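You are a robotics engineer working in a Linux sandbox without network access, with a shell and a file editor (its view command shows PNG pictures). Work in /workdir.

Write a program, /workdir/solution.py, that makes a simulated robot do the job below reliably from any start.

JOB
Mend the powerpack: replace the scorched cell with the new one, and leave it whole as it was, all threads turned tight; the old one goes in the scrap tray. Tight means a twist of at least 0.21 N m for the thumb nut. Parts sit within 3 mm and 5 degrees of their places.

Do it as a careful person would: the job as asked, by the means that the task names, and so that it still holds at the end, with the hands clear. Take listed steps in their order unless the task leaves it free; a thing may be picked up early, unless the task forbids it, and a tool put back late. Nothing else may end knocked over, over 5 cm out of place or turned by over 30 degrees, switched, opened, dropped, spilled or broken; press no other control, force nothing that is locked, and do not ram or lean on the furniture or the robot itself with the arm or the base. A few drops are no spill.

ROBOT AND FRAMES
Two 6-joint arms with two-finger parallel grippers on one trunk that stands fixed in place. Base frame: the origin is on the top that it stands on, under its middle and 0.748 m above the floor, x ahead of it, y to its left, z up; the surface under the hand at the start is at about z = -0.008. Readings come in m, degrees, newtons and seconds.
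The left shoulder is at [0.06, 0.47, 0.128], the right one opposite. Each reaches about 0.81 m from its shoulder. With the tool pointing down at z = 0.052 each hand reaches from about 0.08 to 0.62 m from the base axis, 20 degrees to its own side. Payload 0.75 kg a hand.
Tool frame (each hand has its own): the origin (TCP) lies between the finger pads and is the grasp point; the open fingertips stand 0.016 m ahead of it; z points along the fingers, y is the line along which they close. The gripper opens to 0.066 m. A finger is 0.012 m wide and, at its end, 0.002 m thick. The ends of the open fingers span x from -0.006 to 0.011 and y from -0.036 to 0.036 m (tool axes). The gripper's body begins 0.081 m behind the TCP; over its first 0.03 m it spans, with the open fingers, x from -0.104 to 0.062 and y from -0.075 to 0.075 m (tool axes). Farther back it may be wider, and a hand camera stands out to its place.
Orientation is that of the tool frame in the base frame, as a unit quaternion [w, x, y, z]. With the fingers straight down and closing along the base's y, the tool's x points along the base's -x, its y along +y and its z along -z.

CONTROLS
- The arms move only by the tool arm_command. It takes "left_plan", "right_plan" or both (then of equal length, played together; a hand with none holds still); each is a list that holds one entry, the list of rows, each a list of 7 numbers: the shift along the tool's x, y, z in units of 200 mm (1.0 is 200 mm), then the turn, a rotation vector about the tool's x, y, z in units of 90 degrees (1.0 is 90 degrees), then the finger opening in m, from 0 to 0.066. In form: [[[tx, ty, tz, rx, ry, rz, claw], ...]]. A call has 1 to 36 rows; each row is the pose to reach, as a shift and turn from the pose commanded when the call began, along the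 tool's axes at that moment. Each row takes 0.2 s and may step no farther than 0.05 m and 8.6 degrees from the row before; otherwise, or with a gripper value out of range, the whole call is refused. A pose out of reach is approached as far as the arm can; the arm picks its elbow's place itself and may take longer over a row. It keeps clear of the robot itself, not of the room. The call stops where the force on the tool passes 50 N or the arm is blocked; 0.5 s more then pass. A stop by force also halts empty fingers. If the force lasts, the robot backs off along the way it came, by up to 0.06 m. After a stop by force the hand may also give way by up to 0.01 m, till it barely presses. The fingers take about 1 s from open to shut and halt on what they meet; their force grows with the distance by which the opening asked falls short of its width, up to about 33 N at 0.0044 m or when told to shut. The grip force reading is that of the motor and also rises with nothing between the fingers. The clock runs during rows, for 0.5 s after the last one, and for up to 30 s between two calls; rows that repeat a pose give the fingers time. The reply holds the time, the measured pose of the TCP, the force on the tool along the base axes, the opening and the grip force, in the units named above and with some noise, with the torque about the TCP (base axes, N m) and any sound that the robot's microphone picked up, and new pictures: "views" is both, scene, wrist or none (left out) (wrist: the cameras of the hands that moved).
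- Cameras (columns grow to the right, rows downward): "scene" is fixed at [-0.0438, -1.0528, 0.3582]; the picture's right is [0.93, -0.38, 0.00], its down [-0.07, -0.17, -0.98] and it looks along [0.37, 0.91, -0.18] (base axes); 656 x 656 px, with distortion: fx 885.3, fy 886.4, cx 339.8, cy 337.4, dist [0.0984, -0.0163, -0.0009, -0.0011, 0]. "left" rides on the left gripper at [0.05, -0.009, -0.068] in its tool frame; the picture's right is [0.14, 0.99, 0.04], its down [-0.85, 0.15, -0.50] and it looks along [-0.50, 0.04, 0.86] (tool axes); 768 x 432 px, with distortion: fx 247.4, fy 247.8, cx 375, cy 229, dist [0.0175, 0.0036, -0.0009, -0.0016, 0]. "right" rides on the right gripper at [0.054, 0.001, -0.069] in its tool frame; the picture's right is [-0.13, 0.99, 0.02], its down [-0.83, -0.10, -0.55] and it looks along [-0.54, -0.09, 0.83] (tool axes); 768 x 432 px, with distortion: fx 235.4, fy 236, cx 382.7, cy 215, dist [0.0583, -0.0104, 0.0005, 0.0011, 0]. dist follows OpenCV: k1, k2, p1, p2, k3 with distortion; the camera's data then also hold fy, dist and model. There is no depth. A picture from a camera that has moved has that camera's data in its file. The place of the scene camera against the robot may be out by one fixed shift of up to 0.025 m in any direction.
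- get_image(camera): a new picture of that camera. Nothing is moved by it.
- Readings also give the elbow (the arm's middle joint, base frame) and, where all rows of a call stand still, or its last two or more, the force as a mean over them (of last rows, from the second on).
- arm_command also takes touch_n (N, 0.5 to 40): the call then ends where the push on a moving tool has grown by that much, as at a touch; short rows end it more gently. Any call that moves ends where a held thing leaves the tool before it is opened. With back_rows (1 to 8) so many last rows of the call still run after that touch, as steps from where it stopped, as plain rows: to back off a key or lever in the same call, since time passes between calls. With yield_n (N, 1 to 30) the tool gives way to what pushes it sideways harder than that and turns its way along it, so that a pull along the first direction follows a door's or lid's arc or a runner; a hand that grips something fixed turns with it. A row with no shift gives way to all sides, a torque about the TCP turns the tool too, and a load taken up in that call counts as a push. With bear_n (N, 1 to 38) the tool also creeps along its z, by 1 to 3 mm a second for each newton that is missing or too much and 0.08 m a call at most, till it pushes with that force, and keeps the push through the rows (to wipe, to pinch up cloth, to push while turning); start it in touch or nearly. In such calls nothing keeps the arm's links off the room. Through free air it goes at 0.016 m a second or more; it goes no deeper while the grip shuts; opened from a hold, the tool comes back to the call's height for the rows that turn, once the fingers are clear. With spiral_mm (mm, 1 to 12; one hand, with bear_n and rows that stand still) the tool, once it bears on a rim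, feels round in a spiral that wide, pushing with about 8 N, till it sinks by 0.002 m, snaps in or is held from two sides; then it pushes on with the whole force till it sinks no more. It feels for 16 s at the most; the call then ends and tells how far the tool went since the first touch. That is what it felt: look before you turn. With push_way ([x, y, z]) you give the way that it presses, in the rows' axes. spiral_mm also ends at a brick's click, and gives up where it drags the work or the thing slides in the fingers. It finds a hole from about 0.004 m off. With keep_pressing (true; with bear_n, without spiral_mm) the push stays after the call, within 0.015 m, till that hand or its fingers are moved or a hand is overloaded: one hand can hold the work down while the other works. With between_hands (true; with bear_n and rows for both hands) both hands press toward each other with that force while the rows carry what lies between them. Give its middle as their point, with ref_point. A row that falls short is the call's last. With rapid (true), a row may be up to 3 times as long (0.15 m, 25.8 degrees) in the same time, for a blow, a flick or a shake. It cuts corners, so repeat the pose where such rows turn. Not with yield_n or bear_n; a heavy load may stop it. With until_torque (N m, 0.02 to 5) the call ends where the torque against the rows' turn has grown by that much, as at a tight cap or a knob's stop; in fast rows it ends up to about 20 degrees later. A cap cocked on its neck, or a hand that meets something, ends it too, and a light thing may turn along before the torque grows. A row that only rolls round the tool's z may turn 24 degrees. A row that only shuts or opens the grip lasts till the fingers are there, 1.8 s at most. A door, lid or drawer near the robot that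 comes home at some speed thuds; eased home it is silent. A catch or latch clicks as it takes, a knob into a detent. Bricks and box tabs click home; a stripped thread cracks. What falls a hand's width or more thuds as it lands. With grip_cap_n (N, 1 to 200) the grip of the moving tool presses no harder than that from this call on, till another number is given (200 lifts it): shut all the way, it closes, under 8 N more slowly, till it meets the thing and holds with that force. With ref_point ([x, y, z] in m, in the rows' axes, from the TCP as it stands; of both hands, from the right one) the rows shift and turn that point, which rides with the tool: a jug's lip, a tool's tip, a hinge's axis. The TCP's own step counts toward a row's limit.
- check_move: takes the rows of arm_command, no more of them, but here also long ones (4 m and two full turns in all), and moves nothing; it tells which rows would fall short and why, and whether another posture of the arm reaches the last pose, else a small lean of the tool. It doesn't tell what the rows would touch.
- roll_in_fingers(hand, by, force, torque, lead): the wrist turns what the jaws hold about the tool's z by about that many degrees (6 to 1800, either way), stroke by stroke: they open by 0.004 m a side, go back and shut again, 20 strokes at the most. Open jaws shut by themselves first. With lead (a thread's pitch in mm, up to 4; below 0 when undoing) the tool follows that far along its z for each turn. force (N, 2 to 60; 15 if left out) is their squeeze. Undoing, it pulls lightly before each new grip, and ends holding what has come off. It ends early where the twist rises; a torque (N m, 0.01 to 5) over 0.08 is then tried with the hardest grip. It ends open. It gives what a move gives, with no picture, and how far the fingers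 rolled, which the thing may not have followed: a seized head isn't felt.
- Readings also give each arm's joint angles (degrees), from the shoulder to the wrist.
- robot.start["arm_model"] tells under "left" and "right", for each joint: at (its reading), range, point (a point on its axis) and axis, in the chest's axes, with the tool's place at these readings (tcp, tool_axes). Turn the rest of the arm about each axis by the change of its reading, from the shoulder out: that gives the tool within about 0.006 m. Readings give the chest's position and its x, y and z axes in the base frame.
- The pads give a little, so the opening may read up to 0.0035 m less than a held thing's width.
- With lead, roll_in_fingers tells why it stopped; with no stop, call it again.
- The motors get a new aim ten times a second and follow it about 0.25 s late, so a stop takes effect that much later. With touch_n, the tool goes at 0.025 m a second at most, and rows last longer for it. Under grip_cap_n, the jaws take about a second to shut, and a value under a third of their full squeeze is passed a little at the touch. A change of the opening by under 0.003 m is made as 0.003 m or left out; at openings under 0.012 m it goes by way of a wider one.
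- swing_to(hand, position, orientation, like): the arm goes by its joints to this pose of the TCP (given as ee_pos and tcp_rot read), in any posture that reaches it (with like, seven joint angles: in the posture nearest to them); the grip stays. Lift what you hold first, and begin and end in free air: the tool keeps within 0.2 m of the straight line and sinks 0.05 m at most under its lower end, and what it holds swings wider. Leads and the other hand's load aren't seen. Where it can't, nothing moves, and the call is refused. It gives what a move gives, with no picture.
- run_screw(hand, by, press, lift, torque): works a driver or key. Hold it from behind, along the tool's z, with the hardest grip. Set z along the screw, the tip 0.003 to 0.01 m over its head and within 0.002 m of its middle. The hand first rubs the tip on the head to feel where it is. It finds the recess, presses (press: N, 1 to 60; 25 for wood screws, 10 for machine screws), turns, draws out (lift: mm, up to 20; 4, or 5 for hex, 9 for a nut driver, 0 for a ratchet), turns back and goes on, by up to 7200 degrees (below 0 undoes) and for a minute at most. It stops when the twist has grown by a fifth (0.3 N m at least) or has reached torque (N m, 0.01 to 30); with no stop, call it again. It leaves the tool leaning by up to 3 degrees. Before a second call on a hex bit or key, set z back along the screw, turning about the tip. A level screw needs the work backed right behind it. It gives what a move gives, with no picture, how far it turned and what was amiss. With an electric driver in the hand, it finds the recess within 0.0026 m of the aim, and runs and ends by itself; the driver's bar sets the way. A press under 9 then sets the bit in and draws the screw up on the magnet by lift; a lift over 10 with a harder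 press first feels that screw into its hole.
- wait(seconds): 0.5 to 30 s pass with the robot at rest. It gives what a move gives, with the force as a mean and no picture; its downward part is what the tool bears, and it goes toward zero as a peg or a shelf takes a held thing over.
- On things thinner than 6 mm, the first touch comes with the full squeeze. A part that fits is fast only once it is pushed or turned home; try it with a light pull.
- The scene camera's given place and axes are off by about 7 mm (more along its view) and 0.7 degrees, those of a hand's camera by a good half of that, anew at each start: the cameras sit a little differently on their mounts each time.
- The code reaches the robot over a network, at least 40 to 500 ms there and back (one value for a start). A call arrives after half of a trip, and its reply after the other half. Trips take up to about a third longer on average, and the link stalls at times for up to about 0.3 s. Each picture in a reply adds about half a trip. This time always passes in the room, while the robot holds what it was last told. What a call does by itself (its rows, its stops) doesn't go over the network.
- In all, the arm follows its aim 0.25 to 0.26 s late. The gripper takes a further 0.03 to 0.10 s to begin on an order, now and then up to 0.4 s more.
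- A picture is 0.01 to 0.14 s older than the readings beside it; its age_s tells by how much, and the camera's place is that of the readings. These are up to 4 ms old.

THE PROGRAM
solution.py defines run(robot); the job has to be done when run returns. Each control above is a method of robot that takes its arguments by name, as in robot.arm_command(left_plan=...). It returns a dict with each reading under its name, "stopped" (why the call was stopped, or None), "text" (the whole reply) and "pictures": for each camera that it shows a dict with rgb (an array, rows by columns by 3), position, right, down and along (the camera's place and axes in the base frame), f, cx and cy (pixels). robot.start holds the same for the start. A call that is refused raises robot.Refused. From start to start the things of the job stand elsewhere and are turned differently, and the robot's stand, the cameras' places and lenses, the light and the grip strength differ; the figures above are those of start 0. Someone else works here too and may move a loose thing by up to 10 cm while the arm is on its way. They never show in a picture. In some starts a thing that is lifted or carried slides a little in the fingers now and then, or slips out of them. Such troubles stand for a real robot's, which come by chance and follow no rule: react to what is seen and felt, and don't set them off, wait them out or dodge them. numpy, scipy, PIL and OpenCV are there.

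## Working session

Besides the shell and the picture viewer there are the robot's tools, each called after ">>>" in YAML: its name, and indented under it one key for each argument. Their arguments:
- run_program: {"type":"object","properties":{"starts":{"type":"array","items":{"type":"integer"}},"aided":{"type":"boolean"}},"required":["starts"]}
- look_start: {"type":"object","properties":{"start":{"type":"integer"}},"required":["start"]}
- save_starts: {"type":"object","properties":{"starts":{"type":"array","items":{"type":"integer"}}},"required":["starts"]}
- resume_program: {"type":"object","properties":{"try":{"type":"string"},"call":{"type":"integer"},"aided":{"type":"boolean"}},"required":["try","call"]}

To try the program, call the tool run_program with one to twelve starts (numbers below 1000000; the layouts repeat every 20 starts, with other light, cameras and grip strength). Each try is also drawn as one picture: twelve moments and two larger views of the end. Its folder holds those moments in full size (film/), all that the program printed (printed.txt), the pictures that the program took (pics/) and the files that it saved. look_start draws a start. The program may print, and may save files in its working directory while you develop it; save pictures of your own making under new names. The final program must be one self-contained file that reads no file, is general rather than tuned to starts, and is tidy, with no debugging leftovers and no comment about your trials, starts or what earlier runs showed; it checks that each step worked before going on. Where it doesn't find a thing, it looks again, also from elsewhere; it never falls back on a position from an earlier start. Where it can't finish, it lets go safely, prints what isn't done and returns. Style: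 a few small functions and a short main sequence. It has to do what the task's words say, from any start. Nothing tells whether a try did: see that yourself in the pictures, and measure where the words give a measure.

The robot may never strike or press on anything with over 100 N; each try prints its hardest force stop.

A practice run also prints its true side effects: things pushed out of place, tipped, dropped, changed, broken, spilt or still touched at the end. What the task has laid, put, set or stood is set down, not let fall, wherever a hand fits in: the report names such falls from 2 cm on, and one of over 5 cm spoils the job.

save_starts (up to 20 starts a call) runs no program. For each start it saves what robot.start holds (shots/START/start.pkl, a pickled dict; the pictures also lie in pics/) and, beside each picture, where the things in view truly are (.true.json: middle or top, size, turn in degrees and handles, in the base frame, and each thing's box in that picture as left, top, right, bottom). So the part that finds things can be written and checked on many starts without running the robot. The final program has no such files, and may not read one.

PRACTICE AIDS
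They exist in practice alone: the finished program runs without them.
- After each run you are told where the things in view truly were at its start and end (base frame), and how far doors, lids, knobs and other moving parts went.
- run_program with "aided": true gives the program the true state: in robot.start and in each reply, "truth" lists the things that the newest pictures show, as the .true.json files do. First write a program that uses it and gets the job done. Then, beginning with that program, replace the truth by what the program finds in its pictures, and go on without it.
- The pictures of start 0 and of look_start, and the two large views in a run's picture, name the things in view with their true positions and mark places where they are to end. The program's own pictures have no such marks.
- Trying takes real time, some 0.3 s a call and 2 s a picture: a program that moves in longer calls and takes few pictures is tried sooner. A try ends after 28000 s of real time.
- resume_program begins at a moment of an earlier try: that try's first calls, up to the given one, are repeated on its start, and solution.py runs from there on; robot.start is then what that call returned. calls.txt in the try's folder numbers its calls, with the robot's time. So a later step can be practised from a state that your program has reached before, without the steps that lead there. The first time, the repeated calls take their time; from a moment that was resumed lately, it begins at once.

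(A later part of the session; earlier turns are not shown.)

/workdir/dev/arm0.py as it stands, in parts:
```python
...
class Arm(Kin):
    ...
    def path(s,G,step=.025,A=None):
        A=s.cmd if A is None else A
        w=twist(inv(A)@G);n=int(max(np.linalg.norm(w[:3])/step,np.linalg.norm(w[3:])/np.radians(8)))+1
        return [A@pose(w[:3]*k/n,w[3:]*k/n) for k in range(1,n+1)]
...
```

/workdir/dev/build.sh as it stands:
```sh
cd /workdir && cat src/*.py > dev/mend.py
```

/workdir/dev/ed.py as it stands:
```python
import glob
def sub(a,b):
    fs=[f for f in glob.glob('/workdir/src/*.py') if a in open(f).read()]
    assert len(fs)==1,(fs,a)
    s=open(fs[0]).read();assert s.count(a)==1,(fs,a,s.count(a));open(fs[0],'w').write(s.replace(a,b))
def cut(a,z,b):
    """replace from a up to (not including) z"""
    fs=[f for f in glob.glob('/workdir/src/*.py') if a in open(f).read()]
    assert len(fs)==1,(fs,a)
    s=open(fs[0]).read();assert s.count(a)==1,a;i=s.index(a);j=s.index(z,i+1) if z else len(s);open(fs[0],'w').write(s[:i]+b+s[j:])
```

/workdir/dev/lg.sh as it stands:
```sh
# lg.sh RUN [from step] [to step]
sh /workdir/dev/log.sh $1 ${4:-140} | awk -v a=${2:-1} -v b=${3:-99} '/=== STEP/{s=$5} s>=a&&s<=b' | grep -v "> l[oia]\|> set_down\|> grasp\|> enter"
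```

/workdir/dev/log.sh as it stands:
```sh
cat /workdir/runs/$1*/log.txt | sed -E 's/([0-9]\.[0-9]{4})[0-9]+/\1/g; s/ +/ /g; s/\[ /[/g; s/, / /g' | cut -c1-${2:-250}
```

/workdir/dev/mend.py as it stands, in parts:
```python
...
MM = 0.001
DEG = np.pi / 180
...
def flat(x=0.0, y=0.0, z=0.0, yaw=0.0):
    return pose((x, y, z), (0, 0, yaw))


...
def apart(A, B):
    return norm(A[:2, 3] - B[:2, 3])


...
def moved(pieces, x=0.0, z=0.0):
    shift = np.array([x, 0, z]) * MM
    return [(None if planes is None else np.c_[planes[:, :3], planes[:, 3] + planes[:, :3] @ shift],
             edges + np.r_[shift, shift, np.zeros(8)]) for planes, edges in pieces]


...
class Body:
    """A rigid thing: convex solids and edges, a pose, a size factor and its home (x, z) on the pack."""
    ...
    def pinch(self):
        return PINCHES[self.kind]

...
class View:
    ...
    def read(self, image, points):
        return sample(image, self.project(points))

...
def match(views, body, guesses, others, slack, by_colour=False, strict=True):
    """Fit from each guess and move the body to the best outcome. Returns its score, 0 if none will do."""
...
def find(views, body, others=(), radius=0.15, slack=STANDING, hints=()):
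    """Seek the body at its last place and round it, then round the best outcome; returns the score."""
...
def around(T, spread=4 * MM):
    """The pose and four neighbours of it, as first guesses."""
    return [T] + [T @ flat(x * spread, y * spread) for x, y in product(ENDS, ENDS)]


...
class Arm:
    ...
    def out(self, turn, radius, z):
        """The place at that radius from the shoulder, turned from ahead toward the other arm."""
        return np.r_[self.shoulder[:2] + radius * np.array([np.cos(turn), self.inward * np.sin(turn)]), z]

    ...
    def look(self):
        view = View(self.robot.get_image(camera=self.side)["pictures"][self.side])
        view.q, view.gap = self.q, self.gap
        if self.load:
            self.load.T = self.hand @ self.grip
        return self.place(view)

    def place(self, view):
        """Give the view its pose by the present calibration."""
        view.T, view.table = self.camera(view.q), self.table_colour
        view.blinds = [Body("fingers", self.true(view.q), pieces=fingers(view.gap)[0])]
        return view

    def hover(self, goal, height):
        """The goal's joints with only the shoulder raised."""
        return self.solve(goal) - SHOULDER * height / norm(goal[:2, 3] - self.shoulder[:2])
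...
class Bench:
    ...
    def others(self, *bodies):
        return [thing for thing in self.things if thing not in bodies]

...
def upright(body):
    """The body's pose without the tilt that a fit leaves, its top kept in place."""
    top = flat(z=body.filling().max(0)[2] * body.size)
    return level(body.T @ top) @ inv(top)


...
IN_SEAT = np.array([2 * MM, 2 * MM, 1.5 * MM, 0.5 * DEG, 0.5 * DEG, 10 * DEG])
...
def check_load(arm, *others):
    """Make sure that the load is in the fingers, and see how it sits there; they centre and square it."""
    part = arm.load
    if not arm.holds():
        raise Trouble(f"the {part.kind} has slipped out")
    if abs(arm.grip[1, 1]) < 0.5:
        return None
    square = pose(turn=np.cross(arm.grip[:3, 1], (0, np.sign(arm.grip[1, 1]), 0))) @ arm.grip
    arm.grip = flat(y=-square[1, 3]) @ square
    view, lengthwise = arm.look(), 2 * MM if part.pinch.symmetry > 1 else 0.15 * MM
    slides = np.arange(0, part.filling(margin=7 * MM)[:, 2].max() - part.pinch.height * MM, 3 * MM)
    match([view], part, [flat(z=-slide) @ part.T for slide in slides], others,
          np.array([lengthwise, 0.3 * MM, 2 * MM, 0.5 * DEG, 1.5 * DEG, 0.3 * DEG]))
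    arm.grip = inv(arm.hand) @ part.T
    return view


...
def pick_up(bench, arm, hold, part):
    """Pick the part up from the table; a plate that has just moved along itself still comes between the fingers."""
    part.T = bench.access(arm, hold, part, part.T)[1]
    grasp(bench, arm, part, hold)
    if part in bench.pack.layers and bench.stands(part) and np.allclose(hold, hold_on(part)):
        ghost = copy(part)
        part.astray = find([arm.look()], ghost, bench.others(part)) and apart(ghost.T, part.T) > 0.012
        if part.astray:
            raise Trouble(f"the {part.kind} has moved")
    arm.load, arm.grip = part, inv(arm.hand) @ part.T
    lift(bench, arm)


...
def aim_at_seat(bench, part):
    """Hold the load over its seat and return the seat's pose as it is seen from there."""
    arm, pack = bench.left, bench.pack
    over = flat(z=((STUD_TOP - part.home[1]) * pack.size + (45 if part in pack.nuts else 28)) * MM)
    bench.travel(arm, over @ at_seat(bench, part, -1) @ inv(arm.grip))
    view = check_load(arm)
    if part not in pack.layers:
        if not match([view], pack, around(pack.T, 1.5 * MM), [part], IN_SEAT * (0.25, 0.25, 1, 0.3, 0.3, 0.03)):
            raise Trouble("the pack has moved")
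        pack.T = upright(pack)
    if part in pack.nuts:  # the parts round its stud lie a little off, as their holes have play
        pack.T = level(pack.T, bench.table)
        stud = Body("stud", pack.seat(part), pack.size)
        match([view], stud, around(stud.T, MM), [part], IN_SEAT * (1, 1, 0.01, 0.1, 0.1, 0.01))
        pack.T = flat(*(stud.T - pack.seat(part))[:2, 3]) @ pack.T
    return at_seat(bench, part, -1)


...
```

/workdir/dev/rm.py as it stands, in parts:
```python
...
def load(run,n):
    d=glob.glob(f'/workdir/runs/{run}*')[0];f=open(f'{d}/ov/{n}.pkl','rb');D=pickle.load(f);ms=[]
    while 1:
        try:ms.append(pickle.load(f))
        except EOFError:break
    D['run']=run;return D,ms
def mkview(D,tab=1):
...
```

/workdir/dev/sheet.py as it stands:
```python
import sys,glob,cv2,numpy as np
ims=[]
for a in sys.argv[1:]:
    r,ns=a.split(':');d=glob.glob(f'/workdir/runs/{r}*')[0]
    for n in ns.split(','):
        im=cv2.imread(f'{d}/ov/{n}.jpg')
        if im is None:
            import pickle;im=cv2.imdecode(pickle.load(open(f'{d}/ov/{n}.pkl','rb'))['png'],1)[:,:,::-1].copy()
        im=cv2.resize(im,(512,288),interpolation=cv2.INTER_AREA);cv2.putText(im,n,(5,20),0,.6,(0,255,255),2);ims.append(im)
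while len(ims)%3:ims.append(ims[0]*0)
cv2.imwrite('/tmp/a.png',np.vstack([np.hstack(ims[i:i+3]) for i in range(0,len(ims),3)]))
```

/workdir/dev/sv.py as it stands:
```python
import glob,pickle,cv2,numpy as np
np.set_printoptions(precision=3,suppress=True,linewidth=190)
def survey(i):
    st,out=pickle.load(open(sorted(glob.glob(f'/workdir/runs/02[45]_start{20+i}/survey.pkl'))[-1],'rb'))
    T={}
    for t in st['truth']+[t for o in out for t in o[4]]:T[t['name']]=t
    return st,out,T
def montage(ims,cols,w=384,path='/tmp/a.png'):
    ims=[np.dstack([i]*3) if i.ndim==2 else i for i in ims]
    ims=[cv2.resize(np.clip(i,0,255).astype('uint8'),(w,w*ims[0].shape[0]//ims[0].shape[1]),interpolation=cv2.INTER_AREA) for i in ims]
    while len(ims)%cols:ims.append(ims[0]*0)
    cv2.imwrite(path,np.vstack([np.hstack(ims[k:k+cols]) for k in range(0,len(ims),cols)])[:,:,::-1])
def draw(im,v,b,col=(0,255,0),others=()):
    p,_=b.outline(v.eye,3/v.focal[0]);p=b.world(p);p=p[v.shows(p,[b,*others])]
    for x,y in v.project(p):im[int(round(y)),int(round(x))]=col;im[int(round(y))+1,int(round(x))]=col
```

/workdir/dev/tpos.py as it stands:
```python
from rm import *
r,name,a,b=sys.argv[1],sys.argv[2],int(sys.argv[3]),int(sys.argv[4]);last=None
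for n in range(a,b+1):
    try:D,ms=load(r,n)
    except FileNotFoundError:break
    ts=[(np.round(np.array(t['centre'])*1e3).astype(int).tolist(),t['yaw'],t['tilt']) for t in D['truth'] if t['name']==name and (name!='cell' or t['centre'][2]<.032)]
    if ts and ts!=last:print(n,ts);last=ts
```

```bash
cd /workdir; cat dev/sum.py | head -30; python dev/sum.py 063; sh dev/lg.sh 063_start120 13 13 130 | grep -v "settle\|dip"; cd dev;  python tpos.py 063_start120 "charging board" 60 140| tr '\n' ' '; echo;  python tpos.py 063_start129 "charging board" 60 140| tr '\n' ' '; echo; python tpos.py 063_start130 "spacer pad" 60 140| tr '\n' ' '; echo;python tpos.py 063_start133 "contact bar" 60 140| tr '\n' ' '; echo; grep -B6 "SAID put on nut" ../runs/063_start130/log.txt | cut -c1-150
```

```text
# sum.py RUN : a short account of a traced run
import sys,glob,re
for pat in sys.argv[1:]:
  for d in sorted(glob.glob(f'/workdir/runs/{pat}*')):
    L=open(d+'/log.txt').read().split('\n');print('##',d[14:]);steps=[]
    for l in L:
        if '=== STEP' in l:steps.append([l])
        elif steps:steps[-1].append(l)
    for S in steps:
        T='\n'.join(S);h=re.sub(r'\s+',' ',S[0].replace('=== STEP','')).split(' cpu')[0]
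        sc={}
        for k,s in re.findall(r'match ([a-z ]+) (\d\.\d\d)',T):sc[k]=min(sc.get(k,9),float(s))
        low={k:s for k,s in sc.items() if s<{'pack':.62,'stud':.6}.get(k,.55)}
        tq=re.findall(r'stroke (-?\d+) tq (\S+) free (\S+)',T);o=[]
        if low:o.append(f'LOW{low}')
        if tq:o.append('tq '+' '.join(t[1] for t in (tq[-4:] if tq[0][0][0]=='-' else [t for t in tq if t[0]=='22']))+(f' free{tq[-1][2]} max{max([0]+[float(t[1]) for t in tq[:-4]])}' if tq[0][0][0]=='-' else ''))
        if '> enter' in T:
            E=T.split('> enter')[-1].split('slide')[0].split('stroke')[0];n=E.count('dip');w=E.count('wiggle')
            if n>1 or w:o.append(f'pecks{n} wig{w}')
        cl=re.findall(r'check_load x(\S+) z(\S+) pitch(\S+)',T)
        if cl:
            z=[float(c[1]) for c in cl];x=[float(c[0]) for c in cl];p=[float(c[2]) for c in cl]
            if max(z)>11 or min(z)<5.5 or max(x)-min(x)>3:o.append(f'x{min(x)}..{max(x)} z{min(z)}..{max(z)} p{min(p)}..{max(p)}')
        o+=[re.sub(r'\s+SAID [a-z ]*:','',l) for l in S if 'SAID' in l]
        if T.count('> seek'):o.append(f'seek{T.count("> seek")}')
        if 'leant' in T:o.append('LEANT')
        if o:print(h,*o)
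    print(L[-2][:80])
## 063_start120
[64 p29] 1 bring_pack_into_reach t166 LOW{'pack': 0.58}
[78 p32] 2 take_off nut t236 tq 0.05
[116 p36] 3 take_off nut t380 tq 0.02
[253 p60] 9 scrap_old_cell t804 LOW{'old cell': 0.45}
[298 p72] 10 fit_new_cell t927 LOW{'pack': 0.59, 'cell': 0.47} x1.1..3.1 z4.8..8.8 p-24.5..1.5
[363 p89] 12 put_on pad t1102 pecks2 wig0
[390 p97] 13 put_on board t1165 LOW{'board': 0.3} pecks8 wig0 [397 p100] the board has moved [414 p104] the board has moved [439 p111] the board has moved seek2
[531 p135] 15 put_on handle t1566 pecks3 wig0
[569 p144] 16 put_on nut t1659 tq 0.03 0.1 0.27 0.47 free-630 max0.12
[650 p152] 17 put_on nut t1859 tq 0.1 0.06 0.24 0.44 free-631 max0.11 pecks2 wig0
[758 p164]  END t2125 cpu382
## 063_start124
[78 p32] 2 take_off nut t220 LOW{'nut': 0.4} tq 0.12
[117 p36] 3 take_off nut t359 tq 0.12
[247 p60] 9 scrap_old_cell t718 LOW{'pack': 0.53, 'old cell': 0.53}
[276 p69] 10 fit_new_cell t783 LOW{'pack': 0.54}
[305 p75] 11 put_on bar t847 LOW{'pack': 0.59} seek1
[340 p86] 12 put_on pad t946 pecks4 wig0
[375 p96] 13 put_on board t1016 pecks4 wig0
[415 p106] 14 put_on hood t1098 pecks12 wig0 x1.8..10.8 z6.8..7.5 p0.4..7.3
[513 p124] 15 put_on handle t1306 pecks3 wig0
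[553 p133] 16 put_on nut t1394 tq 0.04 0.2 0.27 0.4 free-822 max0.15
[654 p141] 17 put_on nut t1603 tq 0.05 0.12 0.31 0.45 free-820 max0.12
[764 p152]  END t1848 cpu324
## 063_start126
[78 p32] 2 take_off nut t246 tq 0.09
[117 p36] 3 take_off nut t391 tq 0.14
[171 p44] 5 take_off hood t586 LOW{'handle': 0.52} [185 p47] stopped in row 21 (left hand): the held thing left the tool; the commanded pose is now the measured one seek1
[259 p67] 9 scrap_old_cell t867 LOW{'old cell': 0.38}
[288 p76] 10 fit_new_cell t941 LOW{'pack': 0.58, 'cell': 0.24}
[365 p93] 12 put_on pad t1159 pecks3 wig0
[402 p102] 13 put_on board t1251 LOW{'board': 0.49} pecks5 wig0
[502 p127] 16 put_on nut t1494 LOW{'stud': 0.53} tq 0.07 0.17 0.39 0.49 free-1148 max0.11
[614 p135] 17 put_on nut t1739 LOW{'pack': 0.56} tq 0.05 0.13 0.29 0.43 free-1147 max0.1
[747 p146]  END t2049 cpu361
## 063_start127
[83 p32] 2 take_off nut t239 LOW{'nut': 0.53} tq 0.04
[122 p36] 3 take_off nut t375 tq 0.0
[247 p60] 9 scrap_old_cell t751 LOW{'old cell': 0.49, 'tray': 0.46} seek1
[301 p77] 10 fit_new_cell t900 LOW{'pack': 0.57}
[348 p90] 12 put_on pad t1014 pecks3 wig0
[382 p99] 13 put_on board t1089 LOW{'board': 0.35}
[448 p113] 15 put_on handle t1254 pecks2 wig0
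[475 p121] 16 put_on nut t1318 tq 0.03 0.05 0.22 0.41 free-1002 max0.08
[585 p129] 17 put_on nut t1542 tq 0.03 0.2 0.37 0.42 free-1008 max0.09
[695 p137] 18 put_pack_back t1769 LOW{'pack': 0.59}
[712 p140]  END t1818 cpu321
## 063_start129
[80 p32] 2 take_off nut t270 tq 0.06
[118 p36] 3 take_off nut t427 tq 0.1
[157 p40] 4 take_off handle t588 x2.6..3.2 z7.5..11.3 p0.1..0.4
[241 p60] 9 scrap_old_cell t848 LOW{'old cell': 0.49} x2.5..3.5 z5.9..11.6 p-24.0..0.4
[291 p73] 10 fit_new_cell t1012 LOW{'pack': 0.61}
[371 p93] 13 put_on board t1237 LOW{'board': 0.34} [385 p97] the board has moved seek1
[417 p107] 14 put_on hood t1386 pecks2 wig0
[450 p115] 15 put_on handle t1476 x2.0..2.1 z8.6..13.6 p-0.5..-0.3
[477 p122] 16 put_on nut t1555 tq 0.04 0.14 0.32 0.5 free-811 max0.08
[571 p130] 17 put_on nut t1790 tq 0.02 0.17 0.41 0.52 free-812 max0.09
[676 p141]  END t2066 cpu330
## 063_start130
[77 p32] 2 take_off nut t227 tq 0.04
[116 p36] 3 take_off nut t369 tq 0.03
[249 p60] 9 scrap_old_cell t776 LOW{'old cell': 0.5}
[298 p73] 10 fit_new_cell t922 LOW{'pack': 0.55, 'cell': 0.5}
[373 p90] 12 put_on pad t1139 pecks3 wig0 [380 p93] the pad has moved
[415 p102] 13 put_on board t1250 LOW{'board': 0.53}
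[475 p116] 15 put_on handle t1399 LOW{'handle': 0.5}
[506 p123] 16 put_on nut t1479 LOW{'pack': 0.0} tq 0.04 0.12 0.26 0.55 free-895 max0.1 [525 p128] the pack has moved
[627 p138] 17 put_on nut t1759 tq 0.02 0.05 0.27 0.53 free-896 max0.08
[734 p146] 18 put_pack_back t1995 LOW{'pack': 0.59}
[753 p149]  END t2051 cpu351
## 063_start132
[80 p32] 2 take_off nut t244 tq 0.07
[118 p36] 3 take_off nut t387 tq 0.13
[276 p69] 10 fit_new_cell t856 LOW{'cell': 0.0} x1.5..4.0 z6.2..11.1 p-43.1..0.0 seek1
[360 p90] 12 put_on pad t1099 pecks2 wig0
[453 p112] 15 put_on handle t1326 pecks3 wig0
[488 p121] 16 put_on nut t1404 tq 0.07 0.2 0.33 0.48 free-824 max0.13
[587 p129] 17 put_on nut t1625 tq 0.05 0.2 0.35 0.44 free-823 max0.12
[697 p140]  END t1881 cpu324
## 063_start133
[66 p30] 2 take_off nut t204 tq 0.06
[105 p34] 3 take_off nut t350 tq 0.14
[242 p58] 9 scrap_old_cell t783 LOW{'tray': 0.35} seek1
[351 p87] 11 put_on bar t1104 pecks5 wig0 [359 p90] the bar has moved
[441 p108] 13 put_on board t1330 LOW{'board': 0.0}
[522 p129] 16 put_on nut t1539 tq 0.07 0.14 0.27 0.48 free-741 max0.11
[612 p137] 17 put_on nut t1749 tq 0.05 0.11 0.27 0.49 free-740 max0.11
[705 p146]  END t1978 cpu307
[390 p97] === STEP 13 put_on board t1165 cpu252
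[393 p98] match pack 0.92 c1.00 d [-0. 0. -0. 0. 0. 0.] err[4.4 -4. 0.9] tilt0 
[395 p99] match board 0.72 c0.67 d [0. 0. -0. 0. -0. 0.] err[5.8 -3.6 0.9] tilt0 
[397 p100] match board 0.69 c0.57 d [0. -0. -0. 0. 0. -0.] err[5.3 -3.5 0.7] tilt0 
[397 p100] TROUBLE in grasp the board has moved
[397 p100] SAID put on board: the board has moved
[400 p101] match pack 0.92 c1.00 d [0. 0. -0. 0. 0. 0.] err[3.9 -3.8 1.6] tilt0 
[402 p102] match board 0.74 c0.67 d [-0. -0. 0. -0. 0. 0.] err[5.4 -3.9 1.1] tilt0 
[404 p103] match board 0.67 c0.64 d [0. 0. -0. 0. -0. 0.] err[5.5 -3.6 0. ] tilt0 
[413 p103] set_claw gap 0.021
[414 p104] match board 0.30 c0.50 d [0.9 -0. -0.2 -0.2 -0. 0. ] err[-5.5 -9.5 0.5] tilt0 
[414 p104] SAID put on board: the board has moved
[418 p105] match pack 0.92 c1.00 d [0. 0. 0. 0. 0. 0.] err[4.1 -3.8 1.3] tilt0 
[418 p105] > seek board t1251
[424 p108] match board 0.70 c0.67 d [0. 0. -0. 0. 0. 0.] err[5.6 -2.8 1. ] tilt0 mytilt0
[424 p108] match board 0.70 c0.67 d [0. 0. -0. 0. 0. 0.] err[5.6 -2.8 1. ] tilt0 mytilt0
[426 p109] match board 0.83 c0.67 d [-0.4 -0.2 -0. -0. 0.2 0.1] err[5.3 -3.2 1. ] tilt0 
[428 p110] match board 0.66 c0.64 d [0. 0. -0. 0. -0. -0.] err[5.6 -2.6 0.2] tilt0 
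[438 p110] set_claw gap 0.021
[439 p111] match board 0.36 c0.87 d [-0. -0. 0. 0. 0. 0.] err[-5.5 -10. 0.3] tilt0 
[439 p111] SAID put on board: the board has moved
[443 p112] match pack 0.92 c1.00 d [0.1 0. -0.1 0. 0.1 0. ] err[3.9 -3.7 0.7] tilt0 
[443 p112] > seek board t1341
[449 p115] match board 0.70 c0.67 d [-0. -0. -0. 0. 0. -0.] err[5.6 -3.1 1.2] tilt0 mytilt0
[449 p115] match board 0.70 c0.67 d [0. 0. 0. 0. 0. -0.] err[5.6 -3.1 1.2] tilt0 mytilt0
[451 p116] match board 0.83 c0.67 d [-0.3 -0.4 0. -0. 0.2 0. ] err[5.6 -3.6 1.2] tilt0 
[453 p117] match board 0.64 c0.57 d [0. 0. -0. 0. -0. -0.] err[5.8 -3. 0.2] tilt0 
[458 p117] set_claw gap 0.021
[459 p118] match board 0.31 c0.64 d [1.2 0. 0.1 0. 0. -0. ] err[-3.3 -8.8 0.5] tilt0 
[461 p119] match board 0.67 c0.21 d [-0.3 0.1 0.3 0.2 -0.4 -0.1] err[5.9 -3.7 1.6] tilt9 
[461 p119] check_load x-17.7 z7.6 pitch0.2
[463 p120] match board 0.69 c0.28 d [-0.2 0. 0.5 0.1 0.5 -0. ] err[5.3 -4. 2.4] tilt1 
[463 p120] check_load x-17.5 z7.1 pitch-0.3
[466 p121] match board 0.71 c0.31 d [-0.1 0. 0.1 0.1 0. -0. ] err[5.4 -3.8 2.4] tilt0 
[466 p121] check_load x-17.5 z7.0 pitch-0.3
[469 p122] match board 0.71 c0.32 d [-0. 0. 0. 0.1 0.1 -0. ] err[5.5 -4.5 2.3] tilt0 
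[469 p122] check_load x-17.5 z7.0 pitch-0.4
[475 p123] match board 0.71 c0.31 d [-0. 0. 0.1 0.1 -0. 0. ] err[5.2 -3.8 2.2] tilt1 
[475 p123] check_load x-17.4 z6.9 pitch-0.4
[478 p124] match board 0.70 c0.33 d [0. 0. 0.1 0.1 -0.2 0. ] err[4.6 -4.7 2.5] tilt0 
[478 p124] check_load x-17.4 z6.9 pitch-0.2
[482 p125] match board 0.69 c0.32 d [0. 0. 0.1 0.1 -0.3 0.1] err[5. -4.5 2.5] tilt0 
[482 p125] check_load x-17.4 z6.7 pitch0.0
[487 p126] match board 0.68 c0.32 d [-0. 0. 0. 0.1 0. 0.1] err[4.7 -4.4 2.2] tilt1 
[487 p126] check_load x-17.4 z6.7 pitch0.0
[491 p127] match board 0.69 c0.33 d [0. 0. 0.1 0. -0.1 0.1] err[5.1 -4. 2.4] tilt0 
[491 p127] check_load x-17.4 z6.7 pitch0.1
[496 p128] match board 0.70 c0.32 d [0. 0. 0. 0. -0.1 0.1] err[4.5 -4.1 2.2] tilt1 
[496 p128] check_load x-17.4 z6.7 pitch0.2
[497 p128] slide [0.9 -0.1 1.2 0. -0.1 -0.1] lag-0.19
60 [([213, 273, -2], 31.0, 0)] 100 [([164, 258, -2], 31.0, 0)] 104 [([164, 257, -2], 31.0, 0)] 119 [([170, 241, 38], 31.0, 9)] 120 [([335, 142, 158], -78.0, 1)] 121 [([333, 143, 128], -78.0, 0)] 122 [([335, 146, 128], -78.0, 0)] 123 [([335, 140, 128], -78.0, 1)] 124 [([336, 145, 128], -78.0, 0)] 125 [([332, 144, 128], -78.0, 0)] 126 [([334, 146, 128], -79.0, 1)] 127 [([333, 140, 128], -79.0, 0)] 128 [([337, 142, 121], -78.0, 1)] 129 [([335, 143, 91], -78.0, 0)] 
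60 [([360, 298, 6], -179.0, 0)] 97 [([359, 298, 6], -179.0, 0)] 104 [([359, 299, 6], -180.0, 0)] 105 [([370, 293, 49], -179.0, 7)] 106 [([324, 94, 166], -115.0, 0)] 107 [([324, 93, 130], -115.0, 1)] 108 [([324, 93, 100], -115.0, 0)] 128 [([325, 92, 100], -116.0, 0)] 131 [([322, 94, 100], -118.0, 0)] 137 [([322, 94, 100], -117.0, 0)] 139 [([322, 95, 100], -117.0, 0)] 
60 [([104, 220, 2], 0.0, 0)] 93 [([163, 237, 2], 0.0, 0)] 97 [([163, 236, 2], 0.0, 0)] 98 [([169, 222, 41], 1.0, 8)] 99 [([211, 75, 169], -124.0, 0)] 100 [([211, 76, 134], -124.0, 5)] 102 [([212, 76, 134], -125.0, 2)] 103 [([212, 76, 92], -124.0, 0)] 
60 [([257, 28, -5], 60.0, 0)] 90 [([200, -51, -5], 60.0, 0)] 94 [([199, -50, -5], 60.0, 0)] 95 [([201, -58, 33], 59.0, 4)] 96 [([126, 124, 147], -101.0, 0)] 97 [([127, 124, 114], -101.0, 3)] 98 [([129, 123, 112], -100.0, 4)] 99 [([126, 124, 114], -102.0, 3)] 100 [([127, 123, 118], -101.0, 1)] 101 [([128, 124, 110], -100.0, 2)] 102 [([127, 124, 66], -101.0, 0)] 109 [([127, 125, 66], -101.0, 0)] 115 [([127, 126, 66], -101.0, 0)] 116 [([126, 125, 66], -101.0, 0)] 135 [([126, 126, 66], -100.0, 0)] 136 [([126, 126, 66], -101.0, 0)] 138 [([125, 127, 66], -101.0, 0)] 
[521 p126]  > lift  left t1520
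[523 p127]    match nut 0.78 c0.93 d [ 0.2  0.1 -0.5 -0.1  0.3  0.1] err[-2.6 -1.9  2.5] tilt5 
[523 p127]   check_load x1.6 z7.7 pitch-0.5
[525 p128]   match nut 0.70 c1.00 d [-0.1  0.1  0.2 -0.  -0.   0. ] err[-3.6 -1.9  1.9] tilt0 
[525 p128]  check_load x1.7 z7.5 pitch-0.5
[525 p128]  match pack 0.00 c0.36 d [ 0.  0.  0.  0.  0. -0.] err[-4.4 -3.   0.9] tilt0 
[525 p128]  SAID put on nut: the pack has moved
```

```bash
cd /workdir; sh dev/lg.sh 063_start124 14 14 130 | grep -v "settle"; cd dev; python tpos.py 063_start124 "pack hood" 108 126| tr '\n' ' '; python tpos.py 063_start124 "powerpack base" 70 126| tr '\n' ' '; python sheet.py 063_start124:111,112,113 063_start130:128 063_start120:104,120
```

```text
[415 p106] === STEP 14 put_on hood t1098 cpu268
[418 p107] match pack 0.70 c0.58 d [0. -0. 0. 0. -0. 0.] err[0.6 6.3 1. ] tilt0 
[420 p108] match hood 0.97 c1.00 d [-0. 0. -0. 0. -0. 0.] err[-2.9 5.6 2.3] tilt0 
[422 p109] match hood 0.97 c1.00 d [0. -0. -0. -0. -0. -0.] err[-2.7 5.5 2.1] tilt0 
[425 p109] dip [-1.1 0. -1.1 -0. 0.3 0.1] lag-0.07
[426 p109] set_claw gap 0.0547
[427 p110] match hood 0.96 c1.00 d [0. -0. -0. -0. 0. -0.] err[-2.5 5.5 2.1] tilt0 
[429 p111] match hood 0.97 c1.00 d [0.1 0. 0.1 -0. -0.1 0.1] err[-2.9 5.9 1.8] tilt6 
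[429 p111] check_load x1.9 z6.8 pitch0.4
[431 p112] match hood 0.96 c1.00 d [0.1 0. -0. -0. -0. 0.1] err[-0.3 5.8 4. ] tilt1 
[431 p112] check_load x1.8 z6.8 pitch0.4
[433 p112] slide [-0.5 -0.5 -1.5 0.1 0.3 -0.2] lag-0.25
[435 p112] dip [0.8 -0.6 -4.8 0.2 0.2 0.2] lag0.50
[436 p113] match hood 0.86 c0.57 d [0. 0. -0. -0. -4.5 0.1] err[-4.9 8.5 2.2] tilt4 
[436 p113] check_load x7.7 z7.1 pitch4.9
[444 p113] dip [0.2 0.4 1.5 0. -0.2 0. ] lag1.21
[445 p114] match hood 0.88 c0.71 d [0. 0. 0. -0. -0. 0.1] err[-5.7 8.1 2.9] tilt0 
[445 p114] check_load x7.7 z7.1 pitch4.9
[447 p114] dip [0.1 -0.4 1.3 -0.1 -0. -0.3] lag1.24
[448 p115] match hood 0.85 c0.71 d [0. 0. 0. -0. -0.1 0.1] err[-5. 8.8 2.7] tilt0 
[448 p115] check_load x7.8 z7.1 pitch5.0
[455 p115] dip [0.3 -1.1 1.3 -0.6 -0.2 -0.1] lag1.15
[456 p116] match hood 0.84 c0.71 d [-0. 0. 0. -0. 0.4 0.1] err[-4.5 8.2 2.6] tilt0 
[456 p116] check_load x7.3 z7.1 pitch4.6
[462 p116] dip [1.2 -0.3 1.5 0.1 0.6 -0.1] lag1.02
[463 p117] match hood 0.87 c0.71 d [0. 0. -0. -0. -0.7 0.1] err[-5.2 8. 2.8] tilt0 
[463 p117] check_load x8.2 z7.2 pitch5.3
[466 p117] dip [0.6 -0.5 1.6 0. 0.5 0.4] lag0.93
[467 p118] match hood 0.91 c0.71 d [0. 0. -0. -0.1 -0.6 0.1] err[-6.1 8.5 2.8] tilt0 
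[467 p118] check_load x9.0 z7.3 pitch5.9
[475 p118] dip [0.5 -0. 1.4 0.6 -0.1 -0.5] lag1.21
[476 p119] match hood 0.92 c0.71 d [0. 0. -0. -0. -0.3 0.1] err[-6.3 9.2 2.6] tilt1 
[476 p119] check_load x9.4 z7.3 pitch6.2
[480 p119] dip [0.5 -0.3 1.5 -0.2 0.6 -0. ] lag1.22
[481 p120] match hood 0.90 c0.71 d [-0. 0. -0. -0.1 -0.6 0.1] err[-7.3 9.1 2.7] tilt0 
[481 p120] check_load x10.2 z7.4 pitch6.8
[487 p120] dip [0.5 -0.4 1.4 0.1 -0.1 -0.4] lag1.24
[488 p121] match hood 0.93 c0.71 d [-0. 0. -0. -0.1 -0. 0.1] err[-6.8 9.8 2.8] tilt0 
[488 p121] check_load x10.2 z7.4 pitch6.8
[496 p121] dip [0.9 -0.5 1.5 -0.5 -0.1 -0.2] lag1.25
[497 p122] match hood 0.91 c0.95 d [-0. 0. 0. -0.1 0.2 0.1] err[-6.8 9.4 2.7] tilt0 
[497 p122] check_load x9.9 z7.4 pitch6.6
[504 p122] dip [0.3 -0. 1.4 0.2 0.1 -0.2] lag1.28
[505 p123] match hood 0.91 c0.71 d [0. 0. -0. -0.1 -0.3 0.1] err[-7.4 9.8 2.8] tilt0 
[505 p123] check_load x10.4 z7.4 pitch7.0
[509 p123] dip [-0. 0.6 -8.4 1.1 1.5 0.2] lag-0.33
[510 p124] match hood 0.93 c0.67 d [-0. 0. -0. -0.1 -0.4 0.1] err[-7.3 9.6 3.5] tilt2 
[510 p124] check_load x10.8 z7.5 pitch7.3
[511 p124] slide [-2.1 -1.2 0.7 0.1 0.6 -0.1] lag-0.90
[512 p124] dip [-1.8 -0.2 1.1 0.5 1.1 -0.1] lag1.79
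108 [([422, 414, 41], 0.0, 0)] 110 [([422, 414, 42], 0.0, 0)] 111 [([428, 412, 81], 0.0, 6)] 112 [([319, 246, 196], -33.0, 1)] 113 [([320, 245, 69], -32.0, 4)] 114 [([324, 245, 75], -32.0, 0)] 115 [([322, 242, 75], -34.0, 0)] 116 [([324, 241, 75], -33.0, 0)] 117 [([322, 245, 75], -33.0, 0)] 118 [([323, 241, 75], -33.0, 0)] 119 [([326, 244, 75], -33.0, 1)] 120 [([322, 243, 75], -33.0, 0)] 121 [([326, 244, 75], -33.0, 0)] 122 [([328, 240, 75], -33.0, 0)] 123 [([325, 246, 75], -33.0, 0)] 124 [([321, 242, 64], -33.0, 2)] 125 [([323, 242, 51], -33.0, 0)] 70 [([317, 245, 57], -33.0, 0)] 114 [([318, 245, 57], -33.0, 0)] 116 [([319, 244, 57], -33.0, 0)] 122 [([322, 242, 57], -33.0, 0)] 125 [([323, 242, 57], -33.0, 0)] 
```

View /tmp/a.png

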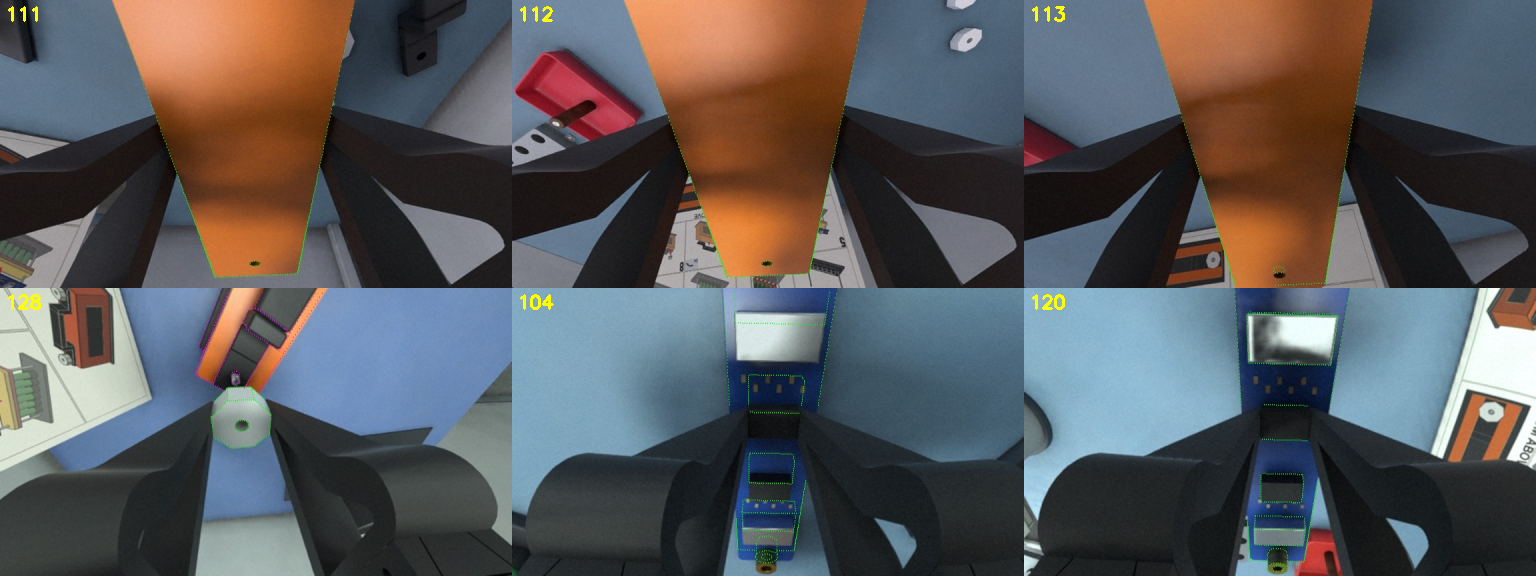

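```bash
cd /workdir/dev; python - <<'E'
from ed import *
cut('''    match([view], part, [flat(z=-slide)''','''    return view


def lift''','''    height = part.pinch.edge or part.pinch.height  # it swivels about the middle of the pinch
    pivot, ghost = flat(z=height * MM * part.size), Body(part.kind, size=part.size, pieces=moved(part.pieces, z=-height))
    ghost.T = part.T @ pivot
    match([view], ghost, [flat(z=-slide) @ ghost.T for slide in slides], others,
          np.array([lengthwise, 0.3 * MM, 2 * MM, 0.5 * DEG, 1.5 * DEG, 0.3 * DEG]))
    part.T = ghost.T @ inv(pivot)
    arm.grip = inv(arm.hand) @ part.T
''')
sub('''        if not match([view], pack, around(pack.T, 1.5 * MM), [part], IN_SEAT * (0.25, 0.25, 1, 0.3, 0.3, 0.03)):
''','''        slack = IN_SEAT * (0.25, 0.25, 1, 0.3, 0.3, 0.03)
        if match([view], pack, around(pack.T, 1.5 * MM), [part], slack, strict=False) < 0.4:
''')
E
sh build.sh; cat > t_held2.py <<'E'
from rm import *
import re,collections
S=collections.defaultdict(list)
for d in sorted(glob.glob('/workdir/runs/06[23]*')):
    r=os.path.basename(d)
    for n,kind in re.findall(r'set_claw gap \S+\n\[\d+ p(\d+)\]\s+match (bar|pad|board|hood|handle)',open(d+'/log.txt').read()):
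        D,ms=load(r,int(n));v=mkview(D);b=load(r,int(n)-1)[1][-1][0];o=ms[-1][3];ref=upright(b);out=[]
        if ms[-1][4][0][0]<.001:continue
        for dx in(0,-80,-50,-25,25,50,80):
            b.T=T1=ref@flat(dx*MM)
            s=match([v],b,[T1]+[T1@flat(x) for x in np.arange(-.1,.1,6*MM)],o,IN_SEAT)
            mv=apart(b.T,T1)>.006;s0=match([v],b,[T1],o,IN_SEAT,strict=False)
            ok=(mv or not s)==(dx!=0);S[kind,dx!=0].append(ok);out.append(f'{s0:.2f}/{s:.2f}'+'!'*(not ok))
        if '!' in ''.join(out) or len(S[kind,False])<3:print(r,n,kind,*out,flush=True)
print({k:f'{sum(x)}/{len(x)}' for k,x in S.items()})
E
timeout 570 python t_held2.py
```

```text
062_start101 123 bar 0.98/0.98 0.75/0.96 0.85/0.96 0.90/0.96 0.73/0.96 0.51/0.96 0.40/0.96
062_start101 130 pad 0.97/0.97 0.66/0.95 0.77/0.95 0.83/0.95 0.73/0.95 0.46/0.95 0.39/0.95
062_start101 137 board 0.78/0.78 0.34/0.76 0.36/0.76 0.26/0.76 0.25/0.76 0.28/0.76 0.20/0.76
062_start101 145 hood 0.97/0.97 0.65/0.96 0.75/0.96 0.82/0.96 0.96/0.96 0.58/0.96 0.33/0.96
062_start101 152 handle 0.75/0.75 0.39/0.76 0.52/0.73 0.66/0.72 0.57/0.70 0.42/0.68 0.28/0.68
062_start101 167 handle 0.73/0.73 0.40/0.86 0.52/0.71 0.66/0.70 0.57/0.71 0.42/0.70 0.29/0.70
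062_start102 107 bar 0.95/0.95 0.69/0.93 0.80/0.93 0.86/0.93 0.74/0.93 0.54/0.93 0.42/0.93
062_start102 114 pad 0.97/0.97 0.63/0.95 0.75/0.95 0.82/0.94 0.74/0.94 0.43/0.95 0.32/0.95
062_start102 121 board 0.68/0.68 0.31/0.66 0.33/0.66 0.24/0.54 0.22/0.66 0.22/0.66 0.17/0.66
062_start102 129 hood 0.97/0.97 0.65/0.95 0.75/0.95 0.80/0.95 0.75/0.94 0.65/0.95 0.35/0.95
062_start114 131 hood 0.99/0.99 0.59/0.97 0.73/0.97 0.79/0.97 0.99/0.99! 0.82/0.97 0.35/0.97
062_start117 132 hood 0.99/0.99 0.60/0.97 0.73/0.97 0.93/0.97 0.99/0.99! 0.78/0.97 0.32/0.97
062_start117 143 handle 0.61/0.65! 0.27/0.65 0.41/0.65 0.57/0.65 0.44/0.66 0.18/0.66 0.19/0.66
062_start117 155 handle 0.61/0.65! 0.28/0.65 0.38/0.65 0.56/0.65 0.41/0.66 0.21/0.66 0.21/0.66
063_start120 132 hood 0.96/0.96 0.58/0.94 0.71/0.94 0.90/0.94 0.96/0.96! 0.79/0.94 0.33/0.94
{('bar', False): '12/12', ('bar', True): '72/72', ('pad', False): '12/12', ('pad', True): '72/72', ('board', False): '15/15', ('board', True): '90/90', ('hood', False): '13/13', ('hood', True): '75/78', ('handle', False): '15/17', ('handle', True): '102/102'}
```

```bash
cd /workdir/dev; python - <<'E'
from ed import *
sub('''        ghost = copy(part)
        part.astray = find([arm.look()], ghost, bench.others(part)) and apart(ghost.T, part.T) > 0.012
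''','''        views, shifted = [arm.look()], [part.T @ flat(x) for x in np.arange(-0.1, 0.1, 6 * MM)]
        here, elsewhere = (match(views, copy(part), guesses, (), IN_SEAT) for guesses in ([part.T], shifted))
        part.astray = elsewhere > here + 0.05
''')
E
sh build.sh; grep -n "def check_load" -A24 mend.py; sh lg.sh 063_start133 11 11 130 | grep -v "settle" | tail -22; sh lg.sh 063_start124 12 13 130 | grep  "dip\|check_load"
```

```text
1338:def check_load(arm, *others):
1339-    """Make sure that the load is in the fingers, and see how it sits there; they centre and square it."""
1340-    part = arm.load
1341-    if not arm.holds():
1342-        raise Trouble(f"the {part.kind} has slipped out")
1343-    if abs(arm.grip[1, 1]) < 0.5:
1344-        return None
1345-    square = pose(turn=np.cross(arm.grip[:3, 1], (0, np.sign(arm.grip[1, 1]), 0))) @ arm.grip
1346-    arm.grip = flat(y=-square[1, 3]) @ square
1347-    view, lengthwise = arm.look(), 2 * MM if part.pinch.symmetry > 1 else 0.15 * MM
1348-    slides = np.arange(0, part.filling(margin=7 * MM)[:, 2].max() - part.pinch.height * MM, 3 * MM)
1349-    height = part.pinch.edge or part.pinch.height  # it swivels about the middle of the pinch
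1350-    pivot, ghost = flat(z=height * MM * part.size), Body(part.kind, size=part.size, pieces=moved(part.pieces, z=-height))
1351-    ghost.T = part.T @ pivot
1352-    match([view], ghost, [flat(z=-slide) @ ghost.T for slide in slides], others,
1353-          np.array([lengthwise, 0.3 * MM, 2 * MM, 0.5 * DEG, 1.5 * DEG, 0.3 * DEG]))
1354-    part.T = ghost.T @ inv(pivot)
1355-    arm.grip = inv(arm.hand) @ part.T
1356-    return view
1357-
1358-
1359-def lift(bench, arm):
1360-    """Raise the load slowly, and clear of the studs if it is over the pack."""
1361-    part, pack = arm.load, bench.pack
1362-    part.T = arm.hand @ arm.grip
[374 p94] match bar 0.83 c0.60 d [0. -0. 0. -0. 0. 0.] err[4.6 0.6 4. ] tilt0 
[376 p95] match bar 0.99 c0.64 d [0. 0.1 0. -0.1 0.1 -0.1] err[4.2 0.7 4.1] tilt4 
[376 p95] check_load x3.8 z6.9 pitch-0.1
[379 p96] match bar 0.98 c1.00 d [0. 0.1 -0. -0.1 -0. -0.1] err[2. 0.7 4.1] tilt0 
[379 p96] check_load x3.8 z6.9 pitch-0.1
[382 p96] dip [-0.1 0.5 -3.4 0.4 -0.2 -0.3] lag0.46
[383 p97] match bar 0.96 c0.80 d [0. 0.1 0.2 -0.1 -3. -0. ] err[2.5 0.4 4.1] tilt3 
[383 p97] check_load x4.2 z6.7 pitch2.9
[391 p97] dip [0.8 0.3 -5.2 1.2 -0.3 0.2] lag0.25
[392 p98] match bar 0.97 c0.90 d [0.1 0.1 -0.2 -0.4 -5.4 -0.1] err[2.7 0.7 4.3] tilt4 
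[392 p98] check_load x4.9 z7.0 pitch8.3
[395 p98] dip [-0.3 0.3 -2.9 0.5 -0.1 0. ] lag0.59
[396 p99] match bar 0.95 c0.95 d [0.1 0.1 -0.1 -0.5 -3.1 -0.2] err[2.3 0.2 4.3] tilt3 
[396 p99] check_load x5.3 z7.1 pitch11.4
[399 p99] dip [-0.3 -0.1 0.2 0.5 -0. -0.1] lag1.03
[400 p100] match bar 0.93 c1.00 d [0.1 0.1 -0. -0.5 -0.8 -0.3] err[2.4 0.3 4. ] tilt1 
[400 p100] check_load x5.3 z7.1 pitch12.2
[404 p100] dip [0.6 0.5 -7.6 1. 0.2 0. ] lag-0.14
[405 p101] match bar 0.94 c0.90 d [0.1 0.1 -0.1 -0.6 -2.6 -0.4] err[3. 0.2 3.9] tilt2 
[405 p101] check_load x5.6 z7.3 pitch14.7
[406 p101] slide [0.6 -0.5 1.2 0.1 -0.1 0.2] lag-0.09
[407 p101] dip [0.9 0.6 0.1 1.2 -0.3 0.2] lag1.56
[350 p89] dip [-0.9 -0.5 -0.1 -0.3 0.1 -0.1] lag0.20
[354 p91] check_load x1.7 z8.1 pitch0.3
[356 p92] check_load x1.7 z8.0 pitch0.2
[358 p92] dip [0.7 0.5 -0.4 -0. 0.2 -0. ] lag0.99
[359 p93] check_load x1.7 z8.0 pitch0.6
[363 p93] dip [-0.7 -0.1 -1.2 0.9 0.9 -0.2] lag0.80
[364 p94] check_load x1.9 z7.9 pitch2.1
[368 p94] dip [0.5 -1.7 -1.1 -0. 0.1 -0.2] lag0.89
[369 p95] check_load x2.0 z7.9 pitch2.5
[371 p95] dip [0.8 0.3 -5.9 0.8 0.8 0.1] lag0.00
[372 p96] check_load x2.1 z7.8 pitch3.1
[374 p96] dip [-0.3 -0.4 -0.8 0.6 1.2 -0.1] lag1.44
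[388 p99] dip [0.1 0.1 -1.8 0.2 0.2 -0. ] lag-0.27
[392 p101] check_load x-16.8 z6.7 pitch0.6
[394 p102] check_load x-16.9 z6.6 pitch0.5
[396 p102] dip [0.2 0.6 -1.4 0.1 0.2 0.3] lag1.16
[397 p103] check_load x-16.9 z6.4 pitch1.1
[403 p103] dip [-0.2 -0.4 -1.5 -0.1 0.4 0.1] lag0.76
[404 p104] check_load x-16.8 z6.2 pitch1.7
[407 p104] dip [0.9 -0.4 -1.5 0.5 0.4 -0.1] lag0.68
[408 p105] check_load x-16.5 z5.8 pitch2.7
[411 p105] dip [0.1 0.1 -7.1 0.9 1.4 0. ] lag-0.07
[412 p106] check_load x-16.6 z5.9 pitch2.7
[414 p106] dip [0.4 -1.7 -1.5 0.7 1.2 -0.2] lag1.41
```

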